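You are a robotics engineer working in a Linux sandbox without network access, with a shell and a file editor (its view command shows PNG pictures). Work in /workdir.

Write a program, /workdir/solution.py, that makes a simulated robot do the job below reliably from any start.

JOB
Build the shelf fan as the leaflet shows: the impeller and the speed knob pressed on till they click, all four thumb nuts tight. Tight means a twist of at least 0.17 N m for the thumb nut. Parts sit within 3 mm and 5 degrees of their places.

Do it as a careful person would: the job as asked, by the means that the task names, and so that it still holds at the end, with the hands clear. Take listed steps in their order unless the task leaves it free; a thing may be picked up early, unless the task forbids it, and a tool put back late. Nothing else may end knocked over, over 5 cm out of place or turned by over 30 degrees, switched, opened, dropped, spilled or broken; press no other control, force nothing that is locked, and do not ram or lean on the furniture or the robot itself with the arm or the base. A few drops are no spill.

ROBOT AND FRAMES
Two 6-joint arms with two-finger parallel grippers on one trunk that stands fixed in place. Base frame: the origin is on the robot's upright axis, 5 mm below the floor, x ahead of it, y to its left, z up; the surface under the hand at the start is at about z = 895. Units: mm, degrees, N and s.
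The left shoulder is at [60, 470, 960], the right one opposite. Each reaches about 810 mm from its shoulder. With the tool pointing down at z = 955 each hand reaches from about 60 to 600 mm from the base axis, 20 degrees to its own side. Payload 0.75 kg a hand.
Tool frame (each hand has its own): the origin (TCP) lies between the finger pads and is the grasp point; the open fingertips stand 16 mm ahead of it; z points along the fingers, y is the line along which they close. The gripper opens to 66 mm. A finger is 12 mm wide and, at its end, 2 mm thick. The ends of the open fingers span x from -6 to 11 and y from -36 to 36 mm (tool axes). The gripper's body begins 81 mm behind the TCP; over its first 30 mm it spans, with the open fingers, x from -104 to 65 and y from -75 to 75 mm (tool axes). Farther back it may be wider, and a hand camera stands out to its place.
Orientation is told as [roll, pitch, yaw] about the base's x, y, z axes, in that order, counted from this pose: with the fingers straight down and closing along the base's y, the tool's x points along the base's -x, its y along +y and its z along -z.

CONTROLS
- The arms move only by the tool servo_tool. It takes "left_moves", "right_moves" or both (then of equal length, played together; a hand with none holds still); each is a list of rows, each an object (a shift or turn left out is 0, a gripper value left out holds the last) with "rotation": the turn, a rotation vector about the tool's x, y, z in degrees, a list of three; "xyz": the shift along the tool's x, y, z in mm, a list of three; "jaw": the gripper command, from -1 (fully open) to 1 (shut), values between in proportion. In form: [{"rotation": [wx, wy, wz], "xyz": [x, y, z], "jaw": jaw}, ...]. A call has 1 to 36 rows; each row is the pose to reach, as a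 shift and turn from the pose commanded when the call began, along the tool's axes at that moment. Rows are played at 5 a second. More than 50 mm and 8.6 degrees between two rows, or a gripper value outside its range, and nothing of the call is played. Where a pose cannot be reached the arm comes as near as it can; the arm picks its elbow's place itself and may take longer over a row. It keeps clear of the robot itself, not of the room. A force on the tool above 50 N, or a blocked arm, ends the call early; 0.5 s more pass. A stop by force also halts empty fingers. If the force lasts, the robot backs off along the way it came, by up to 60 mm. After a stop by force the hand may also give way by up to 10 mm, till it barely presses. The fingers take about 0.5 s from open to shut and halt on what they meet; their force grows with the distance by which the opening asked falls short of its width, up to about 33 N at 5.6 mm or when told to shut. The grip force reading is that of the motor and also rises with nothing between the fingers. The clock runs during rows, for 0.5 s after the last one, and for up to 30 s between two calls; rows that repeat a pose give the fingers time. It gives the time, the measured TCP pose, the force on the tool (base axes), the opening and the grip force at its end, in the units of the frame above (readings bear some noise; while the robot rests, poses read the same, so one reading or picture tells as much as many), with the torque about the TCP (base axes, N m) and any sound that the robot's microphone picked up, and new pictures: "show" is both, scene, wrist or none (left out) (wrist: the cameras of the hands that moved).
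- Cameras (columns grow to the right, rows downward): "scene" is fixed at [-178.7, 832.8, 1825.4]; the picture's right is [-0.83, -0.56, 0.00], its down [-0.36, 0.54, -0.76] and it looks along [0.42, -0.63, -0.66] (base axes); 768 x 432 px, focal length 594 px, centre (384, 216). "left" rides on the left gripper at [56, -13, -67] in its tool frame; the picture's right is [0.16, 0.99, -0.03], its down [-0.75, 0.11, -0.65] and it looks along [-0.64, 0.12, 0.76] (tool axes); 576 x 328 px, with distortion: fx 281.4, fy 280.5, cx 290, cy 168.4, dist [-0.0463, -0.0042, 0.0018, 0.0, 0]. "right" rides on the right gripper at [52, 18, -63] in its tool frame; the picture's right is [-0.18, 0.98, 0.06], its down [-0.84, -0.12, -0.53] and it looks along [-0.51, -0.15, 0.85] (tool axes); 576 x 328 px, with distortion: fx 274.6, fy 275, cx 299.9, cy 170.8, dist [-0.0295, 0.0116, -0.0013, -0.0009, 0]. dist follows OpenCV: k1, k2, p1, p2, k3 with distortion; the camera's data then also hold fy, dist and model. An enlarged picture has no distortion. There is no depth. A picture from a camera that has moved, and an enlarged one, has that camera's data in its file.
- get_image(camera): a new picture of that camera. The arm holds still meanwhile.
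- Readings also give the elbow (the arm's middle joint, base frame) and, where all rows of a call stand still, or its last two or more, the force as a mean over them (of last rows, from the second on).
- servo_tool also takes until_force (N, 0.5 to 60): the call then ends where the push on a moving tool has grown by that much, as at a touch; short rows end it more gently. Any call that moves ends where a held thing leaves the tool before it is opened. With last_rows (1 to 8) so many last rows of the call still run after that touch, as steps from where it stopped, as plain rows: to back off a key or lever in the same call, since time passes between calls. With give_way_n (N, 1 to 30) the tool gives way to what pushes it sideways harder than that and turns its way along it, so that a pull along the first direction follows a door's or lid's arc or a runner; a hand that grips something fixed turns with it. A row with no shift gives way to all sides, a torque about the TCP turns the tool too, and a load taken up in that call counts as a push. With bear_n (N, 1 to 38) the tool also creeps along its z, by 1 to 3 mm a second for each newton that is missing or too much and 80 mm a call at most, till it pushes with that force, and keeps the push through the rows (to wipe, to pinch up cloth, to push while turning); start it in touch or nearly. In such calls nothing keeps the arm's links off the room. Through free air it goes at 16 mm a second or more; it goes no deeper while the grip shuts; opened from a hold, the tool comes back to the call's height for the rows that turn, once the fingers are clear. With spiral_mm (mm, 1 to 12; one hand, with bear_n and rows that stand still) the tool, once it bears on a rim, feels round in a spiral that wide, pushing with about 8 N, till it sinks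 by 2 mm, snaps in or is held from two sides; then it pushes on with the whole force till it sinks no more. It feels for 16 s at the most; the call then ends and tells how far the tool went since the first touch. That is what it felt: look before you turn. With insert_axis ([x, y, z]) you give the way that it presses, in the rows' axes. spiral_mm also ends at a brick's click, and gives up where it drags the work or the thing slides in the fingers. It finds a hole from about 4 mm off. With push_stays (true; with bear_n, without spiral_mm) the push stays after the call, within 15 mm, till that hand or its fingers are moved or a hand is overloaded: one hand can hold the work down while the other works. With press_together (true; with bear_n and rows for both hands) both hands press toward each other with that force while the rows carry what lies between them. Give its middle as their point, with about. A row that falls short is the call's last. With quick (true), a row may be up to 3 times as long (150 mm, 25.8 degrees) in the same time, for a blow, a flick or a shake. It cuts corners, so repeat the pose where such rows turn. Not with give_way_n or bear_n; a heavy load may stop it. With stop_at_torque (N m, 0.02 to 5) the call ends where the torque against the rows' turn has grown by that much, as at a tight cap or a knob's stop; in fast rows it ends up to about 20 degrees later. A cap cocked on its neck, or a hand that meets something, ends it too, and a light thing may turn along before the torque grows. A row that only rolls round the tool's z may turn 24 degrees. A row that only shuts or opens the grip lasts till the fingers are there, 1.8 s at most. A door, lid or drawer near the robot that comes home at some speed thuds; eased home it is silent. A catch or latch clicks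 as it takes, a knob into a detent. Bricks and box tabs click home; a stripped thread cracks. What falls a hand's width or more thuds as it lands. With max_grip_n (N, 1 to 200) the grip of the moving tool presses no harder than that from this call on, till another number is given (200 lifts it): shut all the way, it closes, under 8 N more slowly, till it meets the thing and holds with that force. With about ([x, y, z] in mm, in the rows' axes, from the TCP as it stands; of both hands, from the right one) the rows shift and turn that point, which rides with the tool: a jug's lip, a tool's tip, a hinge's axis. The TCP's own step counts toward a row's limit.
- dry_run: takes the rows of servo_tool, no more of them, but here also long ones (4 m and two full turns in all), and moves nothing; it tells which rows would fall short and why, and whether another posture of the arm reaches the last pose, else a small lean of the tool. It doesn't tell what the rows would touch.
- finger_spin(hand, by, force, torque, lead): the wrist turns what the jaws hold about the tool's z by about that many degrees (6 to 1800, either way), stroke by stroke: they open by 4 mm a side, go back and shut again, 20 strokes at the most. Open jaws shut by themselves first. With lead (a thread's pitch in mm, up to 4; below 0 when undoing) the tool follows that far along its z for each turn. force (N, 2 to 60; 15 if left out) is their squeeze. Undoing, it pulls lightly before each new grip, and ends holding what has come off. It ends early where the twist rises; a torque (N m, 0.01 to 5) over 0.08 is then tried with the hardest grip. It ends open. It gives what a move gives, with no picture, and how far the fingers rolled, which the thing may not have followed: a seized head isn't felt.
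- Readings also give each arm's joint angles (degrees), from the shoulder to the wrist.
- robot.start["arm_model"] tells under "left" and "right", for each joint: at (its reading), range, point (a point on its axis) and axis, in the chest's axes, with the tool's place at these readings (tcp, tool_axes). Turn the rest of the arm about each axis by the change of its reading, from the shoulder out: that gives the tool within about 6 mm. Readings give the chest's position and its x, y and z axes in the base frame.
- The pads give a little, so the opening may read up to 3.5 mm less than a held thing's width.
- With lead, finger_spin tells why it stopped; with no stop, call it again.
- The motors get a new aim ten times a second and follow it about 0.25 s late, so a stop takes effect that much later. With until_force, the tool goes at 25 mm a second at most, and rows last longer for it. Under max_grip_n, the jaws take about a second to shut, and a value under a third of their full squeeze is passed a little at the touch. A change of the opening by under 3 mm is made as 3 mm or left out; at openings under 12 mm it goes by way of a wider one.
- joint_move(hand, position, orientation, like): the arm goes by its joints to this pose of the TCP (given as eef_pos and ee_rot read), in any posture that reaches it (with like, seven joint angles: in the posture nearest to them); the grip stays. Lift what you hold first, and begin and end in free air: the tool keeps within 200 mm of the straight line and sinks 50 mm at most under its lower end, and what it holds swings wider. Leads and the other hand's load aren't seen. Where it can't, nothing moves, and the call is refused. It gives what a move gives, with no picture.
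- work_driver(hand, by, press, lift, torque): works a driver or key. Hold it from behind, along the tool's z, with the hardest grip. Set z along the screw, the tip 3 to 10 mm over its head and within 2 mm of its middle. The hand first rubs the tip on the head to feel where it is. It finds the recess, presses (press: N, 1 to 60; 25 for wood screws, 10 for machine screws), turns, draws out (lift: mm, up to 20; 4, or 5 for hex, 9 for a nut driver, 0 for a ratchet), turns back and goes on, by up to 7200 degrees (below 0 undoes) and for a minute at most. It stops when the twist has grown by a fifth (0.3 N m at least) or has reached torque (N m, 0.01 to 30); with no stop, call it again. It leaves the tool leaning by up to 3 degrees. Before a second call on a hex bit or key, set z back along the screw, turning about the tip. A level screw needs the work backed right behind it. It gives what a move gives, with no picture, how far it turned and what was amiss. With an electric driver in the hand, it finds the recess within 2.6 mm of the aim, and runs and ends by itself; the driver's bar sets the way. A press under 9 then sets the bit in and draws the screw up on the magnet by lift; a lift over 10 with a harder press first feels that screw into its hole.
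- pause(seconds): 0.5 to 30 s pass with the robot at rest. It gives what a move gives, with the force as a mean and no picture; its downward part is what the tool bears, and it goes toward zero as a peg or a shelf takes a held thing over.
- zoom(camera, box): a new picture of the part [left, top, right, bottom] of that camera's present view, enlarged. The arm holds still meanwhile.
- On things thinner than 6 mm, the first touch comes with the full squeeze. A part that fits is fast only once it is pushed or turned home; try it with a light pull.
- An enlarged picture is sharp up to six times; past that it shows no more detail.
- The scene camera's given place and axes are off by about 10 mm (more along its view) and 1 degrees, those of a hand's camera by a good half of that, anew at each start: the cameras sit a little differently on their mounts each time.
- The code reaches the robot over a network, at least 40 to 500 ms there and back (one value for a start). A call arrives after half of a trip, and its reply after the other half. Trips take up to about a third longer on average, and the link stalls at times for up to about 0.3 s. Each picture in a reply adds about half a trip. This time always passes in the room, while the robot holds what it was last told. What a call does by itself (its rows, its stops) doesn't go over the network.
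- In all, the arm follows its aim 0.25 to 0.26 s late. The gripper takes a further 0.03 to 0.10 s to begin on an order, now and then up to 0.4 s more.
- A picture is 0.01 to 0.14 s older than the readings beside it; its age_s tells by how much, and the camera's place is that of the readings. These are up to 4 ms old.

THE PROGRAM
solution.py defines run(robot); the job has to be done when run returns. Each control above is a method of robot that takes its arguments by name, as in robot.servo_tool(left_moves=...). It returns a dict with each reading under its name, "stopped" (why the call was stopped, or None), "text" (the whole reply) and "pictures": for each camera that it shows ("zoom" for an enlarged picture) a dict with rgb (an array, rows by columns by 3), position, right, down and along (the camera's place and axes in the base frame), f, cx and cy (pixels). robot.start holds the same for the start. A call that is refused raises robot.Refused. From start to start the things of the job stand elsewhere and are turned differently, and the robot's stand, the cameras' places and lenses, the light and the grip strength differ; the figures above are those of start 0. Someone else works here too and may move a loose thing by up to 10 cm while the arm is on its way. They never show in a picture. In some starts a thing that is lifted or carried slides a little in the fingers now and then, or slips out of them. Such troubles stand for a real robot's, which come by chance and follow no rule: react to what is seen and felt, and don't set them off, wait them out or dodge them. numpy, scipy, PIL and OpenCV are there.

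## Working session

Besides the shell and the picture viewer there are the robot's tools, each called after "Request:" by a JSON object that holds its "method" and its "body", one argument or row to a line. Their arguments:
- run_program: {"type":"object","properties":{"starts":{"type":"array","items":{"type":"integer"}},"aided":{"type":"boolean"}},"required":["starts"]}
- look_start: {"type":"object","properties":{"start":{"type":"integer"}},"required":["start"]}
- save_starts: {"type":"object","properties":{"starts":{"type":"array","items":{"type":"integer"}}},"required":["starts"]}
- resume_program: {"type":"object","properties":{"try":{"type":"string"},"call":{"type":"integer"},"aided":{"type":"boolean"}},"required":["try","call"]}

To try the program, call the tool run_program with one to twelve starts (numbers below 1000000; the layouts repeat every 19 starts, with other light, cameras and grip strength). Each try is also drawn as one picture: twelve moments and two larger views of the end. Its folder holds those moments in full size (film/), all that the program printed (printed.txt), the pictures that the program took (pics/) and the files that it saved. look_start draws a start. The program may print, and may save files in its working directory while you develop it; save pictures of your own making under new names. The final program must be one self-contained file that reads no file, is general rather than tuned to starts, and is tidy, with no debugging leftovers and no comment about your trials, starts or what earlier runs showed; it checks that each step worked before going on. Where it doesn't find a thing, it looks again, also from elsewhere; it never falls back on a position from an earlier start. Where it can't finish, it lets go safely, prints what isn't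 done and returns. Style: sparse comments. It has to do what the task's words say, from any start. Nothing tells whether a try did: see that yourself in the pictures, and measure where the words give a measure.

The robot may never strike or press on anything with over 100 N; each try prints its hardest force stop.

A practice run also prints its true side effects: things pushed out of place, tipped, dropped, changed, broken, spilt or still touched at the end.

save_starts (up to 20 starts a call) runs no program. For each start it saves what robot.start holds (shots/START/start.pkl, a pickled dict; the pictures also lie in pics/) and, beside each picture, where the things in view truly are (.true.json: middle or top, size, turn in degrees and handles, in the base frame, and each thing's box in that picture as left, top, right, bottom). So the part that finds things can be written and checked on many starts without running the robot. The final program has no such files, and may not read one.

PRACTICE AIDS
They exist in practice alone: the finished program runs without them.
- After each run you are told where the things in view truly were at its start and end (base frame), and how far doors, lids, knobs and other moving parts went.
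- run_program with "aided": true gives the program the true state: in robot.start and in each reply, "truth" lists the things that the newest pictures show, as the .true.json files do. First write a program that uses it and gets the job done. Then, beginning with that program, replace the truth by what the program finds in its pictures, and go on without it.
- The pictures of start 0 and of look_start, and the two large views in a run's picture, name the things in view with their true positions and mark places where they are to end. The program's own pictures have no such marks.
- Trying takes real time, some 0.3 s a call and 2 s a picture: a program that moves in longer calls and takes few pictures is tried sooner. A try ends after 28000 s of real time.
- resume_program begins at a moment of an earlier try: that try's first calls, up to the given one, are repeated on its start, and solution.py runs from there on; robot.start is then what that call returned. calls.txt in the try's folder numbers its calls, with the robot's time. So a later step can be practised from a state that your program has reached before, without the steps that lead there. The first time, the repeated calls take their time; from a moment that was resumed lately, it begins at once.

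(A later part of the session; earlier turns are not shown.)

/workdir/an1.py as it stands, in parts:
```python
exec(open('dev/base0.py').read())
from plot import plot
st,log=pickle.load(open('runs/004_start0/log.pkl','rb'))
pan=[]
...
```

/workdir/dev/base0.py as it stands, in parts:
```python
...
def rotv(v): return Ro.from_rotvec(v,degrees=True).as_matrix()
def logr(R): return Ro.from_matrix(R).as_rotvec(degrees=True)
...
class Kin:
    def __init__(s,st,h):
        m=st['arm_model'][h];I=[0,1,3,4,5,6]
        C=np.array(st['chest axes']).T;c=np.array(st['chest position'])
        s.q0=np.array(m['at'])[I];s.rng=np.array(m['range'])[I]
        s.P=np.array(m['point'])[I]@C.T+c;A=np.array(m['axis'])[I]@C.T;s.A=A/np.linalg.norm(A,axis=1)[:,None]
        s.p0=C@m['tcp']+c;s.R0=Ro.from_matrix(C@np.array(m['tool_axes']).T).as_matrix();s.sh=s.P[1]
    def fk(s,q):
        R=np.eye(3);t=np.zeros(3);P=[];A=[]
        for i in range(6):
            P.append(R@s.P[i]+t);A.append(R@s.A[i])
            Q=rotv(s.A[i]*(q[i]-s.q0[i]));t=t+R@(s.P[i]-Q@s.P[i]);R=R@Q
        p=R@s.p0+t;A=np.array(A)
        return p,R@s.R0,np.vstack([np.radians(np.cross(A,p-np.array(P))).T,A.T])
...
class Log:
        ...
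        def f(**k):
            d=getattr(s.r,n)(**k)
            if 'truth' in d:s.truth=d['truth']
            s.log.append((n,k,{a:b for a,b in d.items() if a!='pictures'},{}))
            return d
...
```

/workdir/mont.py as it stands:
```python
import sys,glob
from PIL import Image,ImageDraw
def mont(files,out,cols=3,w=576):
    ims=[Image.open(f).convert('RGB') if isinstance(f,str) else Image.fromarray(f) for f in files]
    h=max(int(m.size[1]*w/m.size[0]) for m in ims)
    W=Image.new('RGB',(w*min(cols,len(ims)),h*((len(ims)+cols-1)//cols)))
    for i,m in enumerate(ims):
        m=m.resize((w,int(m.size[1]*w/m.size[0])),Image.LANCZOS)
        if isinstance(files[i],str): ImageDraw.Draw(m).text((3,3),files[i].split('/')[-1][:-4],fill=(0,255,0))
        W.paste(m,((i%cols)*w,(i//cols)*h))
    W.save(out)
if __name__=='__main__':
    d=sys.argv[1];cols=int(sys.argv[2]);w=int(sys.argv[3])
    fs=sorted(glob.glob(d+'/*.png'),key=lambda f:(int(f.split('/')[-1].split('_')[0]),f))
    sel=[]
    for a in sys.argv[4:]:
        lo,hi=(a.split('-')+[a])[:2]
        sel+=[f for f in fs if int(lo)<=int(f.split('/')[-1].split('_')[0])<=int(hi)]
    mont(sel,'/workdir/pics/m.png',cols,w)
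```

View /workdir/pics/m.png

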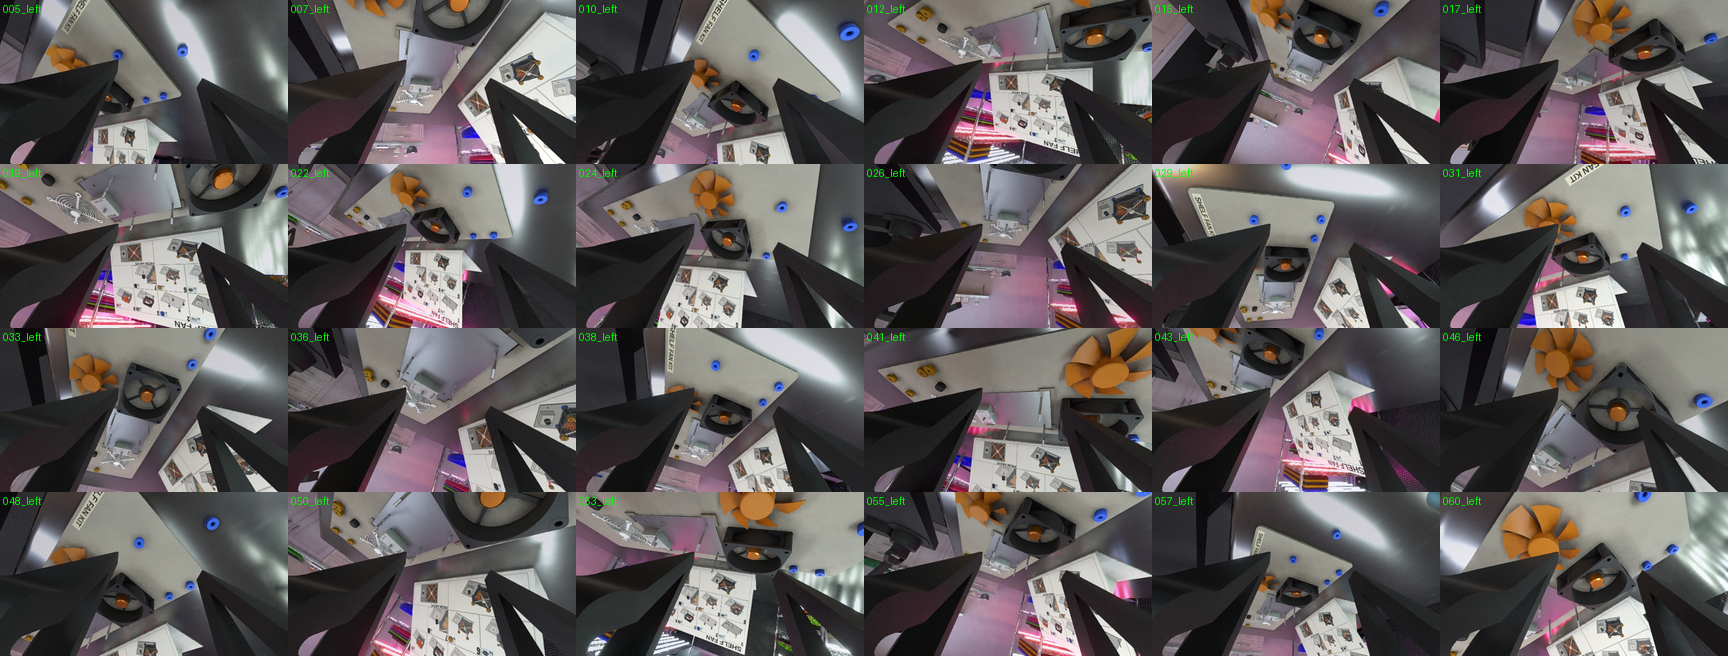

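```bash
cd /workdir; cat > ba.py <<'EOF'
exec(open('dev/base0.py').read())
import cv2,sys,scipy.sparse as sp,scipy.sparse.linalg as spl
run_=sys.argv[1]
V=pickle.load(open(run_+'/views.pkl','rb'));st,_=pickle.load(open(run_+'/log.pkl','rb'))
sift=cv2.SIFT_create(contrastThreshold=.02)
for v in V:
    c=v['pic'];g=cv2.cvtColor(c['rgb'],cv2.COLOR_RGB2GRAY)
    kp,de=cv2.SIFT_create(contrastThreshold=.02,enable_precise_upscale=True).detectAndCompute(g,None)
    K=np.array([[c['f'],0,c['cx']-.5],[0,c['fy'],c['cy']-.5],[0,0,1]])
    v['uv']=np.array([k.pt for k in kp]);v['x']=cv2.undistortPoints(v['uv'][:,None],K,np.array(c['dist'],float))[:,0];v['de']=np.sqrt(de/de.sum(1,keepdims=True)).astype(np.float32)
    v['Rc']=Ro.from_matrix(np.array([c['right'],c['down'],c['along']]).T).as_matrix();v['C']=np.array(c['position'])
par={}
def find(a):
    while par.setdefault(a,a)!=a:a=par[a]
    return a
mem={}
M=[]
for i,a in enumerate(V):
    for j,b in enumerate(V[:i]):
        if a['Rc'][:,2]@b['Rc'][:,2]<.5:continue
        D=2-2*a['de']@b['de'].T;o=np.argpartition(D,1,axis=1)[:,:2];r=np.arange(len(D))
        ok=(D[r,o[:,0]]<.5*D[r,o[:,1]])&(D.argmin(0)[o[:,0]]==r);ia=r[ok];ib=o[ok,0]
        if a['h']==b['h']:
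            k=np.linalg.norm(a['uv'][ia]-b['uv'][ib],axis=1)>.7;ia=ia[k];ib=ib[k]
        if len(ia)<14:continue
        E,m=cv2.findEssentialMat(a['x'][ia],b['x'][ib],np.eye(3),cv2.RANSAC,.999,.003)
        if m is None or m.sum()<12:continue
        for p,q in zip(ia[m[:,0]>0],ib[m[:,0]>0]):M.append((D[p,q],(i,p),(j,q)))
M.sort()
for _,a,b in M:
    ra,rb=find(a),find(b)
    if ra==rb:continue
    ma,mb=mem.get(ra,dict([a])),mem.get(rb,dict([b]))
    if set(ma)&set(mb):continue
    par[ra]=rb;mem[rb]={**ma,**mb};mem.pop(ra,None)
Rs=np.array([v['Rc'] for v in V]);Cs=np.array([v['C'] for v in V]);R0=Rs.copy();C0=Cs.copy()
X=[];ob=[]
for t in mem.values():
    if len(t)<4:continue
    I=list(t);d=np.array([Rs[i]@np.r_[V[i]['x'][t[i]],1] for i in I]);d/=np.linalg.norm(d,axis=1)[:,None]
    if np.ptp(Cs[I],axis=0).max()<40:continue
    P=np.eye(3)-d[:,:,None]*d[:,None];x=np.linalg.solve(P.sum(0),np.einsum('nij,nj->i',P,Cs[I]))
    if (((x-Cs[I])*d).sum(1)<60).any():x=Cs[I[0]]+d[0]*1000
    for i in I:ob.append((i,len(X),*V[i]['x'][t[i]]))
    X.append(x)
X=np.array(X);ob=np.array(ob);ci=ob[:,0].astype(int);pi=ob[:,1].astype(int);xy=ob[:,2:];n=len(V);print(len(X),len(ob))
def skew(v):
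    S=np.zeros((len(v),3,3));S[:,0,1]=-v[:,2];S[:,0,2]=v[:,1];S[:,1,2]=-v[:,0];return S-S.transpose(0,2,1)
for it,sg in enumerate([20]*4+[5]*4+[2]*4+[1]*4+[.4]*14):
    d=X[pi]-Cs[ci];y=np.einsum('nji,nj->ni',Rs[ci],d);r=(y[:,:2]/y[:,2:]-xy)*250
    Jp=np.zeros((len(r),2,3));Jp[:,0,0]=Jp[:,1,1]=1/y[:,2];Jp[:,:,2]=-y[:,:2]/y[:,2:]**2;Jx=250*Jp@Rs[ci].transpose(0,2,1)
    Jall=np.concatenate([-Jx,Jx@skew(d)*np.pi/180,Jx],2)
    w=(y[:,2]>20)/np.sqrt(1+(r**2).sum(1)/sg**2)/.3
    cols=np.concatenate([ci[:,None]*6+np.arange(6),6*n+pi[:,None]*3+np.arange(3)],1)
    J=sp.csr_matrix(((Jall*w[:,None,None]).ravel(),(np.repeat(np.arange(2*len(r)),9),np.repeat(cols,2,0).ravel())),shape=(2*len(r),6*n+X.size))
    pw=np.r_[np.tile([1/5.]*3+[1/20.]*3,n),np.full(X.size,1/300.)]**2
    pr=np.r_[np.c_[Cs-C0,logr(Rs@R0.transpose(0,2,1))].ravel(),np.zeros(X.size)]
    dx=-spl.spsolve((J.T@J+sp.diags(pw)).tocsc(),J.T@(r*w[:,None]).ravel()+pw*pr)
    Cs+=dx[:6*n].reshape(n,6)[:,:3];Rs=rotv(dx[:6*n].reshape(n,6)[:,3:])@Rs;X+=dx[6*n:].reshape(-1,3)
e=np.linalg.norm(r,axis=1);print(np.median(e),np.mean(e<1));cnt=np.bincount(ci[e<1],minlength=n);print(cnt)
pickle.dump((Rs,Cs,X,ci,pi,xy,e,cnt),open(run_+'/ba.pkl','wb'))
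for i,v in enumerate(V):
    if i%46<6 or i%46>=34:print(v['h'],v['tag'],v['q'].round(),Cs[i]-C0[i],logr(Rs[i]@R0[i].T),'tool',v['R'].T@(Cs[i]-C0[i]),v['R'].T@logr(Rs[i]@R0[i].T))
EOF
time python3 ba.py runs/009_start3; python3 ba.py runs/009_start17 | head -4
```

```text
1850 22156
0.2688496062187569 0.8222152012998736
[ 79  91  70 270  44 108 253 157 192  87  89 139  57  48 112 176 131   6  59 183 240  90  93  97  91 107 248 109 128 248  39 244  35  62 337 334 319 337 349 353 341 369 365 358 372 355  75  75  71
  38  87 269  61 218 230 128  68 307 251  55  61 273 332  46  95  83 210 248  35 153 219  64  73  40  64  86  74 238 177 289 432 433 336 409 426 418 421 446 459 433 421 419]
left pose [  3.  -1.  99.  16.  78. -45.] [ 1.23 -3.23 -0.35] [-2.03 -0.49 -0.24] tool [-2.96 -1.27  1.29] [ 1.13 -1.75  0.24]
left pose [ 35.  23.  60.   8.  77. -48.] [-2.78  1.81 -0.73] [-1.75  0.46 -0.6 ] tool [ 2.21 -2.54 -0.45] [ 0.8  -1.74  0.06]
left pose [ 14.   2.  93.  20.  88. -49.] [ 0.21 -1.4  -0.23] [-2.27 -0.2  -0.37] tool [-1.22 -0.39  0.64] [ 1.05 -1.93  0.69]
left pose [ 59.   5.  88. -20.  54.  34.] [1.16 3.78 1.13] [-0.98  1.64 -0.31] tool [ 0.05  3.81 -1.53] [ 1.51  0.88 -0.82]
left pose [  6.  27.  60.  41.  98. -72.] [-1.32  0.11  2.37] [-2.24 -0.74 -0.5 ] tool [-1.12 -1.85 -1.64] [ 0.14 -2.07  1.23]
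left pose [ 40. -15. 112.  10.  50. -28.] [-0.23  0.01 -0.54] [-1.57  0.68 -0.06] tool [ 0.38 -0.25  0.37] [ 1.09 -1.07 -0.77]
left back0+1 [48.  7. 88. -8. 57. 17.] [0.72 1.89 0.67] [-1.37  1.26 -0.24] tool [ 0.1   1.97 -0.82] [ 1.73  0.27 -0.67]
left back0-1 [48.  7. 88. -8. 57. 17.] [0.69 1.78 0.92] [-1.41  1.26 -0.25] tool [-0.08  1.86 -1.01] [ 1.76  0.26 -0.67]
left back1+1 [48.  8. 88. -8. 56. 17.] [0.7  1.91 0.67] [-1.42  1.28 -0.22] tool [ 0.11  1.97 -0.82] [ 1.78  0.27 -0.69]
left back1-1 [48.  7. 88. -8. 56. 17.] [0.7  1.99 0.66] [-1.39  1.25 -0.26] tool [ 0.14  2.04 -0.83] [ 1.75  0.26 -0.68]
left back2+1 [48.  7. 89. -8. 57. 17.] [0.69 2.01 0.69] [-1.38  1.29 -0.25] tool [ 0.16  2.05 -0.88] [ 1.76  0.3  -0.67]
left back2-1 [48.  7. 88. -8. 56. 17.] [0.64 2.05 0.71] [-1.36  1.25 -0.26] tool [ 0.19  2.05 -0.93] [ 1.72  0.28 -0.67]
left back3+1 [48.  7. 88. -8. 56. 17.] [0.56 2.02 0.96] [-1.37  1.25 -0.27] tool [ 0.12  1.99 -1.17] [ 1.73  0.26 -0.66]
left back3-1 [48.  7. 88. -8. 57. 17.] [0.73 1.87 0.79] [-1.4   1.27 -0.26] tool [ 0.    1.96 -0.9 ] [ 1.76  0.27 -0.68]
left back4+1 [48.  7. 88. -8. 56. 17.] [0.7  1.83 0.67] [-1.38  1.24 -0.26] tool [ 0.06  1.91 -0.81] [ 1.74  0.26 -0.66]
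left back4-1 [48.  7. 88. -8. 56. 17.] [0.74 1.71 0.8 ] [-1.38  1.26 -0.25] tool [-0.08  1.83 -0.87] [ 1.74  0.27 -0.67]
left back5+1 [48.  7. 88. -8. 56. 17.] [0.83 1.88 0.56] [-1.41  1.24 -0.28] tool [ 0.04  2.02 -0.68] [ 1.77  0.24 -0.66]
left back5-1 [48.  7. 88. -8. 56. 16.] [0.38 1.91 0.91] [-1.37  1.24 -0.22] tool [ 0.23  1.79 -1.17] [ 1.71  0.25 -0.69]
right pose [ 38.   5.  91. -19.  82. -10.] [-0.73 -0.38  2.23] [-0.36  1.79  3.61] tool [ 0.81 -0.4  -2.2 ] [-1.07  0.18 -3.9 ]
right pose [ 50.  21.  61.  -8. 101.  -5.] [ 1.61 -1.2   1.41] [0.27 1.4  4.07] tool [ 0.08 -2.17 -1.14] [-0.99  0.11 -4.2 ]
right pose [50. 20. 65. -3. 97.  2.] [ 1.54 -1.23  1.77] [0.43 1.18 4.06] tool [-0.06 -2.06 -1.66] [-1.01  0.25 -4.12]
right pose [ 27.  31.  51.  -1.  99. -26.] [ 0.26 -1.62  1.83] [0.88 0.77 4.24] tool [ 1.16 -1.21 -1.8 ] [-1.09 -0.29 -4.25]
right pose [ 15.  12.  92.  39.  72. -68.] [ 2.03  1.21 -0.3 ] [ 1.16 -2.62  3.17] tool [-1.38 -1.71  0.92] [-0.23 -1.03 -4.14]
right pose [ 28.  -6. 113.  -7.  34. -15.] [-1.47 -1.3   0.57] [-2.17 -0.61  2.73] tool [ 1.21 -0.16 -1.64] [-0.17  0.17 -3.53]
right back0+1 [49.  8. 88. -9. 56. 20.] [-0.49 -2.27 -0.97] [-1.43 -0.6   3.37] tool [ 1.88 -1.67  0.06] [-0.29  0.28 -3.69]
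right back0-1 [ 49.   8.  88. -10.  57.  20.] [-0.73 -2.23 -0.72] [-1.44 -0.56  3.39] tool [ 1.93 -1.51 -0.24] [-0.29  0.29 -3.7 ]
right back1+1 [ 49.   8.  89. -10.  57.  20.] [-0.62 -2.63 -0.39] [-1.4  -0.51  3.41] tool [ 1.88 -1.9  -0.55] [-0.3   0.3  -3.69]
right back1-1 [ 49.   7.  89. -10.  57.  20.] [-0.59 -2.41 -0.81] [-1.46 -0.6   3.39] tool [ 1.95 -1.73 -0.17] [-0.29  0.27 -3.72]
right back2+1 [49.  7. 89. -9. 57. 20.] [-0.62 -2.33 -0.81] [-1.43 -0.58  3.38] tool [ 1.94 -1.64 -0.15] [-0.29  0.3  -3.69]
right back2-1 [ 49.   7.  88. -10.  56.  20.] [-0.54 -2.49 -0.85] [-1.47 -0.62  3.35] tool [ 1.97 -1.82 -0.14] [-0.27  0.28 -3.69]
right back3+1 [49.  7. 89. -9. 56. 20.] [-0.59 -2.56 -0.92] [-1.45 -0.59  3.36] tool [ 2.06 -1.86 -0.11] [-0.28  0.3  -3.69]
right back3-1 [ 49.   7.  89. -10.  56.  20.] [-0.52 -2.51 -0.75] [-1.5  -0.6   3.36] tool [ 1.92 -1.85 -0.21] [-0.26  0.27 -3.71]
right back4+1 [ 49.   7.  89. -10.  57.  20.] [-0.59 -2.47 -0.72] [-1.45 -0.59  3.39] tool [ 1.93 -1.79 -0.25] [-0.29  0.27 -3.71]
right back4-1 [ 49.   7.  89. -10.  56.  20.] [-0.71 -2.45 -0.79] [-1.46 -0.59  3.36] tool [ 2.04 -1.71 -0.25] [-0.3   0.28 -3.69]
right back5+1 [ 49.   7.  89. -10.  56.  20.] [-0.69 -2.54 -0.81] [-1.48 -0.64  3.36] tool [ 2.07 -1.8  -0.26] [-0.26  0.27 -3.7 ]
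right back5-1 [ 49.   7.  89. -10.  56.  20.] [-0.74 -2.4  -0.77] [-1.47 -0.62  3.38] tool [ 2.04 -1.63 -0.26] [-0.27  0.27 -3.72]
2522 30251
0.29157968650990795 0.8077418928299891
[106 125 124 324  73 134 287 147 176  81  89 213 130 132 283 120  68  91 204 155 129 128 160 162 141 266 153 138 196 108 199  41 120  51 396 398 359 394 414 425 404 394 410 432 413 411 243 199 125
  80 331  94 327 338 114  72 363 282 105 165 410 434 124 202 190 261 353 100 186 332  97 148  41  84 125  76 313 185 437 284 576 606 528 628 573 613 621 668 643 609 608 638]
real	1m29.912s
user	2m1.075s
sys	0m2.221s
```

```bash
cd /workdir; cat > ba2.py <<'EOF'
exec(open('dev/base0.py').read())
import cv2,sys,scipy.sparse as sp
def skew(v):
    S=np.zeros((len(v),3,3));S[:,0,1]=-v[:,2];S[:,0,2]=v[:,1];S[:,1,2]=-v[:,0];return S-S.transpose(0,2,1)
run_=sys.argv[1]
V=pickle.load(open(run_+'/views.pkl','rb'));st,_=pickle.load(open(run_+'/log.pkl','rb'))
Rs,Cs,X0,ci,pi,xy,e,cnt=pickle.load(open(run_+'/ba.pkl','rb'));k=(e<1)&(ci%46<35);ci,pi,xy=ci[k],pi[k],xy[k];print('free',np.sqrt(np.mean(e[k]**2)))
K={h:Kin(st,h) for h in('left','right')};n=len(V)
R0=Ro.from_matrix(np.array([[v['pic'][a] for a in('right','down','along')] for v in V]).transpose(0,2,1)).as_matrix();C0=np.array([v['pic']['position'] for v in V])
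def basis(v,C):
    p,R,J=K[v['h']].fk(v['q']);B={};q=np.radians(v['q'])
    def tw(t,w):return np.r_[t+np.radians(np.cross(w,C-p)),w]
    for i in range(3):
        B['cam_t%d'%i]=np.r_[R[:,i],0,0,0]*1;B['cam_r%d'%i]=tw(np.zeros(3),R[:,i])
        B['wtcp%d'%i]=tw(np.zeros(3),np.eye(3)[i]);B['bt%d'%i]=tw(np.eye(3)[i],np.zeros(3))
        if i<2:B['br%d'%i]=tw(np.radians(np.cross(np.eye(3)[i],p-K[v['h']].sh)),np.eye(3)[i])
    for i in range(6):
        t=tw(J[:3,i],J[3:,i]);B['off%d'%i]=t;B['gain%d'%i]=t*(q[i]-[.7,.2,1.4,0,1.2,0][i])
        com=p-R[:,2]*120;lever=-(J[2,i]+np.radians(np.cross(J[3:,i],com-p))[2])*57.3/[1,400,300,100,100,1][i]
        if 0<i<5:B['sag%d'%i]=t*lever
    return B
Bs=[basis(v,C) for v,C in zip(V,C0)]
def fit(pre):
    names=[a for a in Bs[0] if a.startswith(pre)];m=len(names)
    G=np.zeros((n,6,2*m))
    for i,v in enumerate(V):
        o=m*(v['h']=='right');G[i,:,o:o+m]=np.array([Bs[i][a] for a in names]).T
    sig=np.array([5 if a[:5]=='cam_t' or a[:2]=='bt' else 3 for a in names]*2)
    W=np.array([1,1,1,5,5,5.]);A=(G*W[:,None]).reshape(-1,2*m)
    th=np.linalg.solve(A.T@A+np.diag(1/sig**2),A.T@(np.c_[Cs-C0,logr(Rs@R0.transpose(0,2,1))]*W).ravel());X=X0.copy()
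    for sg in [3]*3+[1]*3+[.5]*6:
        T=G@th;C=C0+T[:,:3];R=rotv(T[:,3:])@R0
        d=X[pi]-C[ci];y=np.einsum('nji,nj->ni',R[ci],d);r=(y[:,:2]/y[:,2:]-xy)*250
        Jp=np.zeros((len(r),2,3));Jp[:,0,0]=Jp[:,1,1]=1/y[:,2];Jp[:,:,2]=-y[:,:2]/y[:,2:]**2;Jx=250*Jp@R[ci].transpose(0,2,1)
        w=(y[:,2]>20)/np.sqrt(1+(r**2).sum(1)/sg**2)/.3;Jx*=w[:,None,None];rw=r*w[:,None]
        Jt=np.concatenate([-Jx,Jx@skew(d)*np.pi/180],2)@G[ci]
        Hx=np.tile(np.eye(3)*1e-5,(len(X),1,1));np.add.at(Hx,pi,Jx.transpose(0,2,1)@Jx);Hi=np.linalg.inv(Hx)
        Ht=np.zeros((len(X),3,2*m));np.add.at(Ht,pi,Jx.transpose(0,2,1)@Jt);gx=np.zeros((len(X),3));np.add.at(gx,pi,np.einsum('nij,ni->nj',Jx,rw))
        A=Jt.reshape(-1,2*m);Z=Hi@Ht;H=A.T@A+np.diag(1/sig**2)-Ht.reshape(-1,2*m).T@Z.reshape(-1,2*m);g=A.T@rw.ravel()+th/sig**2-Z.reshape(-1,2*m).T@gx.ravel()
        dt=-np.linalg.solve(H,g);th+=dt;X-=np.einsum('nij,nj->ni',Hi,gx)+Z@dt
    print(pre,np.sqrt(np.mean(np.minimum((r**2).sum(1),4))).round(3));sd=np.sqrt(np.diag(np.linalg.inv(H)))
    o=np.argsort(names)
    for h in(0,m):print('   ',' '.join('%s %.2f(%.1f)'%(names[i],th[h+i],sd[h+i]) for i in o))
for pre in [('cam',),('cam','off'),('cam','off','sag'),('cam','off','sag','bt','br','wtcp'),('cam','off','sag','gain')]:fit(pre)
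EOF
python3 ba2.py runs/009_start3;python3 ba2.py runs/009_start17
```

```text
free 0.368944276892306
('cam',) 1.559
    cam_r0 -0.87(0.0) cam_r1 -0.26(0.0) cam_r2 0.53(0.0) cam_t0 4.67(0.1) cam_t1 -2.62(0.1) cam_t2 1.89(0.1)
    cam_r0 0.37(0.0) cam_r1 0.37(0.0) cam_r2 -4.85(0.0) cam_t0 1.44(0.1) cam_t1 -1.37(0.1) cam_t2 -1.20(0.1)
('cam', 'off') 0.401
    cam_r0 -0.11(0.0) cam_r1 0.26(0.0) cam_r2 0.43(2.1) cam_t0 -0.18(0.0) cam_t1 -2.58(0.1) cam_t2 1.18(0.1) off0 -0.66(0.0) off1 -0.25(0.0) off2 -0.17(0.0) off3 2.22(0.0) off4 0.02(0.0) off5 -0.44(2.1)
    cam_r0 -0.20(0.0) cam_r1 -0.22(0.0) cam_r2 -2.47(2.1) cam_t0 2.47(0.0) cam_t1 -1.74(0.1) cam_t2 -0.87(0.1) off0 -0.57(0.0) off1 -0.25(0.0) off2 0.08(0.0) off3 0.95(0.0) off4 0.37(0.0) off5 -2.47(2.1)
('cam', 'off', 'sag') 0.387
    cam_r0 -0.12(0.0) cam_r1 0.22(0.0) cam_r2 0.43(2.1) cam_t0 -0.11(0.1) cam_t1 -2.65(0.1) cam_t2 2.09(0.1) off0 -0.72(0.0) off1 -0.44(0.0) off2 0.03(0.1) off3 2.21(0.0) off4 -0.02(0.0) off5 -0.43(2.1) sag1 0.07(0.0) sag2 -0.07(0.0) sag3 0.20(0.0) sag4 0.14(0.0)
    cam_r0 -0.19(0.0) cam_r1 -0.19(0.0) cam_r2 -2.46(2.1) cam_t0 2.55(0.1) cam_t1 -1.69(0.1) cam_t2 -1.44(0.1) off0 -0.54(0.0) off1 0.11(0.0) off2 -0.29(0.0) off3 0.96(0.0) off4 0.41(0.0) off5 -2.46(2.1) sag1 -0.13(0.0) sag2 0.18(0.0) sag3 -0.19(0.0) sag4 -0.15(0.0)
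('cam', 'off', 'sag', 'bt', 'br', 'wtcp') 0.376
    br0 -0.57(0.2) br1 3.96(0.2) bt0 -7.38(3.7) bt1 1.13(3.3) bt2 -2.01(3.7) cam_r0 -0.16(0.0) cam_r1 0.16(0.0) cam_r2 0.39(2.1) cam_t0 -0.07(0.1) cam_t1 -2.87(0.1) cam_t2 2.47(0.2) off0 -1.53(0.2) off1 -0.39(0.0) off2 -0.17(0.1) off3 2.24(0.0) off4 -0.08(0.0) off5 -0.40(2.1) sag1 0.10(0.0) sag2 0.04(0.1) sag3 0.22(0.0) sag4 0.17(0.0) wtcp0 0.15(0.0) wtcp1 0.16(0.0) wtcp2 -0.08(0.0)
    br0 -0.13(0.2) br1 3.53(0.2) bt0 7.37(3.7) bt1 -1.13(3.3) bt2 2.01(3.7) cam_r0 -0.27(0.0) cam_r1 -0.08(0.0) cam_r2 -2.47(2.1) cam_t0 2.25(0.1) cam_t1 -1.77(0.1) cam_t2 -1.16(0.1) off0 0.44(0.2) off1 0.18(0.0) off2 0.02(0.1) off3 0.94(0.0) off4 0.26(0.0) off5 -2.47(2.1) sag1 -0.01(0.0) sag2 0.05(0.0) sag3 -0.09(0.0) sag4 0.00(0.0) wtcp0 0.05(0.0) wtcp1 0.02(0.0) wtcp2 -0.11(0.0)
('cam', 'off', 'sag', 'gain') 0.383
    cam_r0 -0.12(0.0) cam_r1 0.22(0.0) cam_r2 0.44(2.1) cam_t0 -0.07(0.1) cam_t1 -2.61(0.1) cam_t2 1.96(0.1) gain0 0.04(0.0) gain1 0.01(0.0) gain2 -0.06(0.0) gain3 -0.08(0.1) gain4 -0.04(0.0) gain5 -0.01(0.0) off0 -0.69(0.0) off1 -0.48(0.1) off2 0.04(0.1) off3 2.21(0.0) off4 0.01(0.0) off5 -0.44(2.1) sag1 0.01(0.1) sag2 -0.02(0.1) sag3 0.08(0.1) sag4 0.05(0.0)
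    cam_r0 -0.21(0.0) cam_r1 -0.18(0.0) cam_r2 -2.47(2.1) cam_t0 2.58(0.1) cam_t1 -1.86(0.1) cam_t2 -1.69(0.1) gain0 0.16(0.0) gain1 -0.28(0.0) gain2 0.03(0.0) gain3 -0.11(0.1) gain4 -0.01(0.0) gain5 0.01(0.0) off0 -0.53(0.0) off1 -0.70(0.1) off2 0.56(0.1) off3 0.96(0.0) off4 0.47(0.0) off5 -2.47(2.1) sag1 0.42(0.1) sag2 -0.47(0.1) sag3 -0.34(0.1) sag4 -0.09(0.0)
free 0.38996171656063494
('cam',) 1.566
    cam_r0 1.87(0.0) cam_r1 3.51(0.0) cam_r2 1.78(0.0) cam_t0 -12.67(0.1) cam_t1 4.49(0.2) cam_t2 -7.78(0.1)
    cam_r0 -0.58(0.0) cam_r1 -0.37(0.0) cam_r2 -4.74(0.0) cam_t0 2.47(0.1) cam_t1 -1.94(0.1) cam_t2 -5.61(0.1)
('cam', 'off') 0.404
    cam_r0 0.35(0.0) cam_r1 0.21(0.0) cam_r2 0.17(2.1) cam_t0 3.57(0.0) cam_t1 1.26(0.1) cam_t2 -2.25(0.1) off0 0.40(0.0) off1 0.22(0.0) off2 0.24(0.0) off3 -2.78(0.0) off4 0.90(0.0) off5 -0.17(2.1)
    cam_r0 0.05(0.0) cam_r1 -0.16(0.0) cam_r2 -2.40(2.1) cam_t0 2.49(0.0) cam_t1 1.33(0.0) cam_t2 -1.91(0.0) off0 0.51(0.0) off1 0.23(0.0) off2 0.02(0.0) off3 0.44(0.0) off4 -1.44(0.0) off5 -2.40(2.1)
('cam', 'off', 'sag') 0.402
    cam_r0 0.36(0.0) cam_r1 0.19(0.0) cam_r2 0.18(2.1) cam_t0 3.59(0.1) cam_t1 1.38(0.1) cam_t2 -2.08(0.1) off0 0.39(0.0) off1 0.37(0.0) off2 -0.03(0.1) off3 -2.78(0.0) off4 0.94(0.0) off5 -0.18(2.1) sag1 -0.05(0.0) sag2 0.16(0.0) sag3 0.05(0.0) sag4 -0.06(0.0)
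    cam_r0 0.07(0.0) cam_r1 -0.18(0.0) cam_r2 -2.40(2.1) cam_t0 2.61(0.0) cam_t1 1.33(0.0) cam_t2 -1.68(0.1) off0 0.48(0.0) off1 0.37(0.0) off2 0.05(0.0) off3 0.45(0.0) off4 -1.46(0.0) off5 -2.40(2.1) sag1 -0.08(0.0) sag2 -0.07(0.0) sag3 0.01(0.0) sag4 0.05(0.0)
('cam', 'off', 'sag', 'bt', 'br', 'wtcp') 0.397
    br0 0.19(0.2) br1 -2.19(0.2) bt0 3.24(3.6) bt1 -1.22(3.2) bt2 0.43(3.7) cam_r0 0.35(0.0) cam_r1 0.21(0.0) cam_r2 0.21(2.1) cam_t0 3.42(0.1) cam_t1 1.42(0.1) cam_t2 -2.19(0.1) off0 0.71(0.2) off1 0.31(0.0) off2 0.09(0.1) off3 -2.85(0.0) off4 0.91(0.0) off5 -0.21(2.1) sag1 -0.04(0.0) sag2 0.09(0.1) sag3 0.04(0.0) sag4 -0.01(0.0) wtcp0 -0.14(0.0) wtcp1 0.11(0.0) wtcp2 0.10(0.0)
    br0 0.11(0.2) br1 -2.05(0.2) bt0 -3.24(3.5) bt1 1.23(3.2) bt2 -0.51(3.7) cam_r0 0.11(0.0) cam_r1 -0.23(0.0) cam_r2 -2.39(2.1) cam_t0 2.86(0.0) cam_t1 1.33(0.0) cam_t2 -1.63(0.1) off0 -0.06(0.2) off1 0.21(0.0) off2 -0.16(0.0) off3 0.49(0.0) off4 -1.43(0.0) off5 -2.39(2.1) sag1 0.01(0.0) sag2 0.10(0.0) sag3 -0.06(0.0) sag4 0.00(0.0) wtcp0 -0.24(0.0) wtcp1 0.12(0.0) wtcp2 0.08(0.0)
('cam', 'off', 'sag', 'gain') 0.397
    cam_r0 0.35(0.0) cam_r1 0.19(0.0) cam_r2 0.18(2.1) cam_t0 3.70(0.1) cam_t1 1.27(0.1) cam_t2 -1.87(0.1) gain0 0.03(0.0) gain1 0.10(0.1) gain2 0.20(0.0) gain3 0.30(0.1) gain4 0.17(0.0) gain5 0.02(0.0) off0 0.39(0.0) off1 0.31(0.1) off2 -0.12(0.1) off3 -2.78(0.0) off4 0.91(0.0) off5 -0.18(2.1) sag1 0.07(0.1) sag2 0.14(0.1) sag3 0.48(0.1) sag4 0.16(0.0)
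    cam_r0 0.07(0.0) cam_r1 -0.18(0.0) cam_r2 -2.40(2.1) cam_t0 2.51(0.0) cam_t1 1.16(0.0) cam_t2 -1.36(0.1) gain0 0.04(0.0) gain1 0.05(0.0) gain2 0.07(0.0) gain3 -0.43(0.1) gain4 0.13(0.0) gain5 -0.04(0.0) off0 0.43(0.0) off1 0.25(0.1) off2 0.03(0.1) off3 0.45(0.0) off4 -1.48(0.0) off5 -2.41(2.1) sag1 -0.03(0.1) sag2 -0.01(0.1) sag3 -0.54(0.1) sag4 0.24(0.0)
```

```bash
mkdir -p /workdir/src; cd /workdir; cat > src/a_core.py <<'EOF'
"""Builds the shelf fan: spacers, frame, impeller, guard, thumb nuts, speed knob."""
import cv2
import numpy as np
from scipy.ndimage import gaussian_filter1d, maximum_filter
from scipy.spatial.transform import Rotation

X, Y, Z = np.eye(3)
DOWN = np.diag([-1.0, 1.0, -1.0])
JOINTS = [0, 1, 3, 4, 5, 6]
OPENING = 66.0
TIP = 16.0


class Trouble(Exception):
    """A step did not work out."""


class Lost(Trouble):
    """The held part has left the fingers."""


# ---------------------------------------------------------------- geometry

def norm(v):
    return np.linalg.norm(v, axis=-1)


def unit(v):
    return v / np.maximum(norm(v), 1e-12)[..., None]


def turn(vector):
    return Rotation.from_rotvec(vector, degrees=True).as_matrix()


def turn_vector(matrix):
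    return Rotation.from_matrix(matrix).as_rotvec(degrees=True)


def turn_between(a, b):
    return turn(unit(np.cross(a, b)) * angle(a, b))


def angle(a, b):
    return np.degrees(np.arctan2(norm(np.cross(a, b)), np.sum(a * b, axis=-1)))


def heading(v):
    return np.degrees(np.arctan2(v[1], v[0]))


def toward(degrees):
    a = np.radians(degrees)
    return np.stack([np.cos(a), np.sin(a), 0 * a], -1)


def wrap(degrees, period=360.0):
    return (degrees + period / 2) % period - period / 2


def skew(v):
    return np.cross(np.eye(3), v[..., None, :])


class Pose:
    def __init__(self, p=(0, 0, 0), R=np.eye(3)):
        self.p, self.R = np.array(p, float), np.array(R, float)

    def __mul__(self, other):
        return Pose(self(other.p), self.R @ other.R)

    def __call__(self, points):
        return np.asarray(points, float) @ self.R.T + self.p

    def local(self, points):
        return (np.asarray(points, float) - self.p) @ self.R

    def inverse(self):
        return Pose(-self.p @ self.R, self.R.T)

    def shifted(self, by):
        return Pose(self.p + by, self.R)

    def turned(self, vector, about=None):
        about = self.p if about is None else about
        R = turn(vector)
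        return Pose(about + R @ (self.p - about), R @ self.R)

    def moved(self, step):
        return self.turned(step[3:6]).shifted(step[:3])

    def step_to(self, other):
        return np.r_[other.p - self.p, turn_vector(other.R @ self.R.T)]

    @property
    def axis(self):
        return self.R[:, 2]

    @property
    def tilt(self):
        return angle(self.axis, Z)

    @property
    def yaw(self):
        return heading(self.R[:, 0])


def leaning(lean, azimuth, roll=0.0):
    """Tool axes with the fingers leaning out towards the azimuth."""
    return turn(Z * azimuth) @ turn(X * roll) @ turn(-Y * lean) @ DOWN


class Chain:
    """Forward and inverse kinematics of one arm."""

    def __init__(self, start, side):
        model = start["arm_model"][side]
        chest = Pose(start["chest position"], np.array(start["chest axes"]).T)
        self.rest = np.array(model["at"])[JOINTS]
        self.low, self.high = np.array(model["range"])[JOINTS].T
        self.points = chest(np.array(model["point"])[JOINTS])
        self.axes = unit(np.array(model["axis"])[JOINTS] @ chest.R.T)
        self.cross = skew(self.axes)
        axes = Rotation.from_matrix(chest.R @ np.array(model["tool_axes"]).T)
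        self.tool = Pose(chest(model["tcp"]), axes.as_matrix())
        self.shoulder = self.points[1]

    def links(self, q):
        a = np.radians(q - self.rest)[:, None, None]
        turns = np.eye(3) + np.sin(a) * self.cross + (1 - np.cos(a)) * (self.cross @ self.cross)
        R, t, points, axes = np.eye(3), np.zeros(3), [], []
        for point, axis, Q in zip(self.points, self.axes, turns):
            points.append(R @ point + t)
            axes.append(R @ axis)
            t, R = t + R @ (point - Q @ point), R @ Q
        return Pose(t, R) * self.tool, np.array(points), np.array(axes)

    def forward(self, q):
        return self.links(q)[0]

    def jacobian(self, q):
        pose, points, axes = self.links(q)
        return pose, np.vstack([np.radians(np.cross(axes, pose.p - points)).T, axes.T])

    def solve(self, goal, q):
        """Joint angles near q for the goal, or None."""
        for _ in range(30):
            pose, J = self.jacobian(q)
            error = pose.step_to(goal)
            if np.abs(error).max() < 2e-3:
                return q
            step = np.linalg.solve(J.T @ J + 1e-4 * np.eye(6), J.T @ error)
            q = np.clip(q + step * min(1, 25 / np.abs(step).max()), self.low, self.high)
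        return None
EOF
cat > src/b_camera.py <<'EOF'


# ---------------------------------------------------------------- cameras and calibration

# Per arm: six joint offsets, four sags under gravity, the camera's shift and turn on its mount.
CALIBRATION_SPREAD = np.r_[1, .5, .5, 3, 2, 5, [.08] * 4, [3.5] * 3, [.35] * 3]


def joint_error(chain, q, calibration):
    pose, points, axes = chain.links(q)
    lever = -np.cross(axes, pose.p - 120 * pose.axis - points)[:, 2]
    return calibration[:6] + np.r_[0, calibration[6:10] * lever[1:5] / [400, 300, 100, 100], 0]


def in_gripper(points, width, margin=0.0):
    """Which points, in tool axes, lie in the fingers or the gripper's body."""
    x, y, back = points[..., 0], np.abs(points[..., 1]) - width / 2, TIP - points[..., 2]
    finger = ((back > -margin) & (back < 100) & (y > -margin)
              & (y < np.interp(back, [0, 32, 42, 60], [2.5, 14, 26, 30]) + margin)
              & (x > -np.interp(back, [0, 45], [4, 23]) - margin)
              & (x < np.interp(back, [0, 45], [4, 23]) + margin))
    body = ((back > 95 - margin) & (back < 240) & (np.abs(points[..., 1]) < 75 + margin)
            & (x < 36 + margin) & (x > np.where(np.abs(points[..., 1]) < 25, -104, -36) - margin))
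    return finger | body


class View:
    """One picture of a hand camera, without distortion, and the state it was taken in."""

    def __init__(self, arm, picture, hands):
        self.arm, self.q, self.read_tool, self.width = arm, arm.q, arm.read, arm.width
        self.hands = [(h, h.q, h.read, h.width) for h in hands]
        self.f = float(picture["f"])
        self.centre = np.array([picture["cx"], picture["cy"]]) - 0.5
        self.rgb = np.ascontiguousarray(picture["rgb"], np.uint8)
        self.size = np.array(self.rgb.shape[1::-1])
        if picture.get("dist") is not None:
            K = np.array([[self.f, 0, self.centre[0]], [0, self.f, self.centre[1]], [0, 0, 1]])
            lens = K.copy()
            lens[1, 1] = picture["fy"]
            maps = cv2.initUndistortRectifyMap(lens, np.array(picture["dist"], float), None, K,
                                               tuple(self.size), cv2.CV_32FC1)
            self.rgb = cv2.remap(self.rgb, *maps, cv2.INTER_CUBIC, borderMode=cv2.BORDER_REPLICATE)
        axes = np.array([picture[k] for k in ("right", "down", "along")]).T
        self.read = Pose(picture["position"], Rotation.from_matrix(axes).as_matrix())
        self.place()

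    def pose_for(self, calibration):
        mount = Pose(calibration[10:13], turn(calibration[13:]))
        return self.arm.correction(self.q, calibration) * self.read * mount

    def place(self):
        self.pose = self.pose_for(self.arm.calibration)
        self.grippers = [(h.correction(q) * read, width) for h, q, read, width in self.hands]

    def sensitivity(self):
        """How the camera's pose changes with each number of its arm's calibration."""
        c = self.arm.calibration
        return np.array([self.pose.step_to(self.pose_for(c + d)) for d in 0.01 * np.eye(len(c))]).T * 100

    def project(self, points):
        c = self.pose.local(points)
        return self.centre + self.f * c[..., :2] / np.maximum(c[..., 2:], 1.0)

    def slopes(self, points):
        """Pixels per mm of each point, and per step of the camera's pose."""
        c = self.pose.local(points)
        depth = np.maximum(c[:, 2], 1.0)[:, None, None]
        by_point = (self.pose.R.T[:2] - c[:, :2, None] / depth * self.pose.axis) * self.f / depth
        return by_point, np.concatenate([-by_point, np.radians(by_point @ skew(points - self.pose.p))], 2)

    def rays(self, pixels):
        xy = (np.asarray(pixels, float) - self.centre) / self.f
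        return unit(np.concatenate([xy, np.ones_like(xy[..., :1])], -1) @ self.pose.R.T)

    def frames(self, points, border=3):
        uv = self.project(points)
        return (self.pose.local(points)[..., 2] > 15) & np.all((uv > border) & (uv < self.size - 1 - border), -1)

    def finger_mask(self):
        """The pixels that the camera's own fingers cover."""
        grid = np.stack(np.meshgrid(*[np.arange(1.5, n, 4) for n in self.size]), -1)
        tool = self.arm.correction(self.q) * self.read_tool
        rays, origin = self.rays(grid) @ tool.R, tool.local(self.pose.p)
        hit = in_gripper(origin + rays[:, :, None] * np.arange(24, 116, 3.0)[:, None], self.width, 1.5).any(-1)
        return cv2.resize(hit.astype(np.uint8), tuple(self.size), interpolation=cv2.INTER_NEAREST) > 0


def features(view):
    grey = cv2.cvtColor(view.rgb, cv2.COLOR_RGB2GRAY)
    sift = cv2.SIFT_create(1200, contrastThreshold=0.02, enable_precise_upscale=True)
    keys, codes = sift.detectAndCompute(grey, (~view.finger_mask()).astype(np.uint8))
    if len(keys) < 3:
        return np.zeros((3, 2)), np.zeros((3, 128), np.float32)
    return np.array([k.pt for k in keys]), np.sqrt(codes / codes.sum(1, keepdims=True))


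def match_views(views):
    """All features' pixels and view numbers, and the pairs that look alike, best first."""
    found = [features(v) for v in views]
    first = np.cumsum([0] + [len(uv) for uv, _ in found])
    pairs, costs = [], []
    for i, (_, a) in enumerate(found):
        for j, (_, b) in enumerate(found[:i]):
            if angle(views[i].pose.axis, views[j].pose.axis) > 75:
                continue
            cost, rows = 2 - 2 * a @ b.T, np.arange(len(a))
            best = cost.argmin(1)
            mutual, lowest = cost.argmin(0)[best] == rows, cost[rows, best]
            cost[rows, best] = 9
            good = mutual & (lowest < 0.55 * cost.min(1))
            pairs.append(np.c_[first[i] + rows[good], first[j] + best[good]])
            costs.append(lowest[good])
    owner = np.repeat(np.arange(len(views)), np.diff(first))
    return np.vstack([uv for uv, _ in found]), owner, np.vstack(pairs)[np.argsort(np.concatenate(costs))]


def link_tracks(owner, pairs):
    tracks = {}
    for a, b in pairs:
        one, two = tracks.get(a, [a]), tracks.get(b, [b])
        if not set(owner[one]) & set(owner[two]):
            tracks.update(dict.fromkeys(one + two, one + two))
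    return [t for key, t in tracks.items() if key == t[0] and len(t) >= 3]


class Calibration:
    """Finds both arms' joint offsets and camera mounts from features seen in many views."""

    def __init__(self, arms):
        self.arms = arms
        self.prior = np.diag(np.tile(CALIBRATION_SPREAD, 2) ** -2.0)
        self.information = self.prior

    @property
    def values(self):
        return np.concatenate([arm.calibration for arm in self.arms])

    def shift(self, step, views):
        for arm, part in zip(self.arms, np.split(step, 2)):
            arm.calibration = arm.calibration + part
        for view in views:
            view.place()

    def sensitivity(self, view):
        own = view.sensitivity()
        return np.hstack([own * (arm is view.arm) for arm in self.arms])

    def fit(self, views):
        pixels, owner, pairs = match_views(views)
        misses = self.meet_rays(views, pixels, owner, pairs)
        tracks = link_tracks(owner, pairs[misses < 1.5])
        if len(tracks) < 60:
            raise Trouble("too few features to calibrate the cameras")
        return self.adjust_bundle(views, pixels, owner, tracks)

    def meet_rays(self, views, pixels, owner, pairs):
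        i, j = owner[pairs].T
        G = np.array([self.sensitivity(v) for v in views])
        for softness in (20, 15, 10, 7, 5, 3, 2, 1.5, 1, 1, 0.7):
            rays = np.vstack([v.rays(pixels[owner == k]) for k, v in enumerate(views)])
            places = np.array([v.pose.p for v in views])
            a, b, base = rays[pairs[:, 0]], rays[pairs[:, 1]], places[j] - places[i]
            size = views[0].f / (np.hypot(norm(np.cross(base, a)), norm(np.cross(base, b))) + 5)
            normal = np.cross(a, b)
            miss = np.sum(base * normal, 1) * size
            by_i = np.c_[-normal, np.radians(np.cross(a, np.cross(b, base)))]
            by_j = np.c_[normal, np.radians(np.cross(b, np.cross(base, a)))]
            J = (np.einsum("nk,nkm->nm", by_i, G[i]) + np.einsum("nk,nkm->nm", by_j, G[j])) * size[:, None]
            weight = 0.1 / softness ** 2 / (1 + (miss / softness) ** 2) ** 2
            H, g = J.T @ (J * weight[:, None]) + self.prior, J.T @ (weight * miss) + self.prior @ self.values
            self.shift(-np.linalg.solve(H, g), views)
        return np.abs(miss)

    def adjust_bundle(self, views, pixels, owner, tracks):
        seen = np.concatenate(tracks)
        point = np.repeat(np.arange(len(tracks)), [len(t) for t in tracks])[np.argsort(seen)]
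        pixels, owner = pixels[np.sort(seen)], owner[np.sort(seen)]

        def total(values):
            out = np.zeros((len(tracks),) + values.shape[1:])
            np.add.at(out, point, values)
            return out

        rays = np.vstack([v.rays(pixels[owner == k]) for k, v in enumerate(views)])
        guess = np.array([v.pose.p for v in views])[owner] + 600 * rays
        across = 1.00001 * np.eye(3) - rays[:, :, None] * rays[:, None]
        points = np.linalg.solve(total(across), total(across @ guess[:, :, None]))[:, :, 0]
        G = np.array([self.sensitivity(v) for v in views])[owner]
        for softness in (2, 2, 1.5, 1, 1, 0.7, 0.7, 0.6, 0.6, 0.6):
            shares = [points[point[owner == k]] for k in range(len(views))]
            miss = np.vstack([v.project(p) for v, p in zip(views, shares)]) - pixels
            by_point, by_pose = map(np.concatenate, zip(*[v.slopes(p) for v, p in zip(views, shares)]))
            ahead = np.concatenate([v.pose.local(p)[:, 2] > 60 for v, p in zip(views, shares)])
            w = (ahead / 0.6 / (1 + (norm(miss) / softness) ** 2) ** 0.75)[:, None, None]
            A, B, r = w * by_pose @ G, w * by_point, w * miss[:, :, None]
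            Bt, flat = B.transpose(0, 2, 1), A.reshape(-1, A.shape[2])
            inverse = np.linalg.inv(total(Bt @ B) + 1e-5 * np.eye(3))
            mixed, pull = total(Bt @ A), total(Bt @ r)
            gain = inverse @ mixed
            self.information = flat.T @ flat + self.prior - np.einsum("nki,nkj->ij", mixed, gain)
            g = flat.T @ r.ravel() + self.prior @ self.values - np.einsum("nki,nk->i", gain, pull[:, :, 0])
            step = -np.linalg.solve(self.information, g)
            points = points - (inverse @ pull)[:, :, 0] - gain @ step
            self.shift(step, views)
        good = total((norm(miss) < 1.0) * ahead) >= 3
        return points[good & (np.trace(inverse, axis1=1, axis2=2) < 25)]
EOF
cat > t_cal.py <<'EOF'
import glob,pickle,time,sys
for f in sorted(glob.glob('src/[ab]_*.py')):exec(open(f).read())
np.set_printoptions(precision=2,suppress=True,linewidth=200)
class A_:
    def correction(s,q,c=None):
        c=s.calibration if c is None else c
        return s.chain.forward(q+joint_error(s.chain,q,c))*s.chain.forward(q).inverse()
ims=[]
for run_ in ('runs/009_start3','runs/009_start17'):
  V=pickle.load(open(run_+'/views.pkl','rb'));st,_=pickle.load(open(run_+'/log.pkl','rb'))
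  for sel in (range(0,12),range(12,24),range(0,34)):
    arms={}
    for h in('left','right'):a=arms[h]=A_();a.chain=Chain(st,h);a.calibration=np.zeros(16)
    views=[]
    for i,v in enumerate(V):
        if i%46 not in sel:continue
        a=arms[v['h']];a.q=v['q'];a.read=Pose(v['p'],v['R']);a.width=v['w'];views.append(View(a,v['pic'],[a]))
    t=time.time();C=Calibration(list(arms.values()));P=C.fit(views);print(len(P),time.time()-t);print(C.values.reshape(2,-1))
  print('sd',np.sqrt(np.diag(np.linalg.inv(C.information)))[:16])
  for v in (views[0],views[-1]):
    im=(255*(v.rgb/255)**.6).astype(np.uint8);m=v.finger_mask().astype(np.uint8);im[cv2.morphologyEx(m,cv2.MORPH_GRADIENT,np.ones((2,2)))>0]=(0,255,0)
    T=v.grippers[0][0]
    for s in(1,-1):
        for x in(-4,4):cv2.circle(im,tuple(v.project(T([x,s*33,16])).round().astype(int).tolist()),1,(255,0,0),-1)
    ims.append(im)
from mont import mont
mont(ims,'pics/m.png',2,864)
EOF
python3 t_cal.py
```

```text
349 1.9899723529815674
[[-0.7  -0.21 -0.27  2.2   0.14 -0.86 -0.03 -0.01  0.02  0.01 -3.18 -1.21  0.59  0.15  0.17  0.12]
 [-0.53 -0.36  0.09  0.94  0.37 -4.83  0.01 -0.   -0.05 -0.01 -1.94 -0.83 -1.92 -0.02  0.16  0.08]]
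305 1.9682419300079346
[[-0.73 -0.34 -0.01  2.19  0.04 -0.76  0.05  0.02  0.05  0.04 -2.99 -0.16  0.84  0.18  0.08  0.1 ]
 [-0.49 -0.06  0.04  0.95  0.41 -4.93 -0.07 -0.03 -0.09 -0.01 -2.76 -0.85 -1.89 -0.12  0.27  0.18]]
1085 7.032792329788208
[[-0.72 -0.44 -0.02  2.21  0.01 -0.85  0.08 -0.01  0.14  0.06 -2.83 -1.09  1.44  0.21  0.14  0.09]
 [-0.52  0.01 -0.06  0.95  0.42 -4.85 -0.09  0.03 -0.18 -0.08 -2.54 -0.87 -2.34 -0.1   0.22  0.07]]
sd [0.01 0.05 0.08 0.01 0.02 0.34 0.02 0.06 0.03 0.04 0.33 0.16 0.16 0.03 0.19 0.28]
390 1.8076989650726318
[[ 0.4   0.36  0.12 -2.79  0.93 -0.44 -0.06 -0.02 -0.    0.05  1.87 -0.71 -3.52  0.26 -0.19 -0.21]
 [ 0.49  0.18 -0.04  0.46 -1.39 -4.89 -0.    0.03 -0.02 -0.02  0.84 -1.27 -3.55 -0.13 -0.03  0.06]]
422 1.8378307819366455
[[ 0.36  0.24  0.24 -2.8   0.92 -0.41 -0.02  0.02 -0.01 -0.01  3.27 -0.66 -4.08  0.27 -0.24 -0.25]
 [ 0.58  0.34 -0.07  0.48 -1.47 -4.84 -0.06  0.02  0.03  0.08  0.6  -1.48 -3.04 -0.19  0.03  0.02]]
1400 7.719244003295898
[[ 0.37  0.29  0.18 -2.79  0.89 -0.37 -0.02  0.04  0.03  0.01  2.42 -0.98 -3.54  0.27 -0.23 -0.23]
 [ 0.49  0.38 -0.05  0.47 -1.46 -4.85 -0.07  0.    0.02  0.05  1.07 -1.47 -3.17 -0.16 -0.04  0.01]]
sd [0.01 0.05 0.08 0.01 0.02 0.34 0.02 0.06 0.02 0.04 0.35 0.15 0.15 0.03 0.22 0.26]
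```

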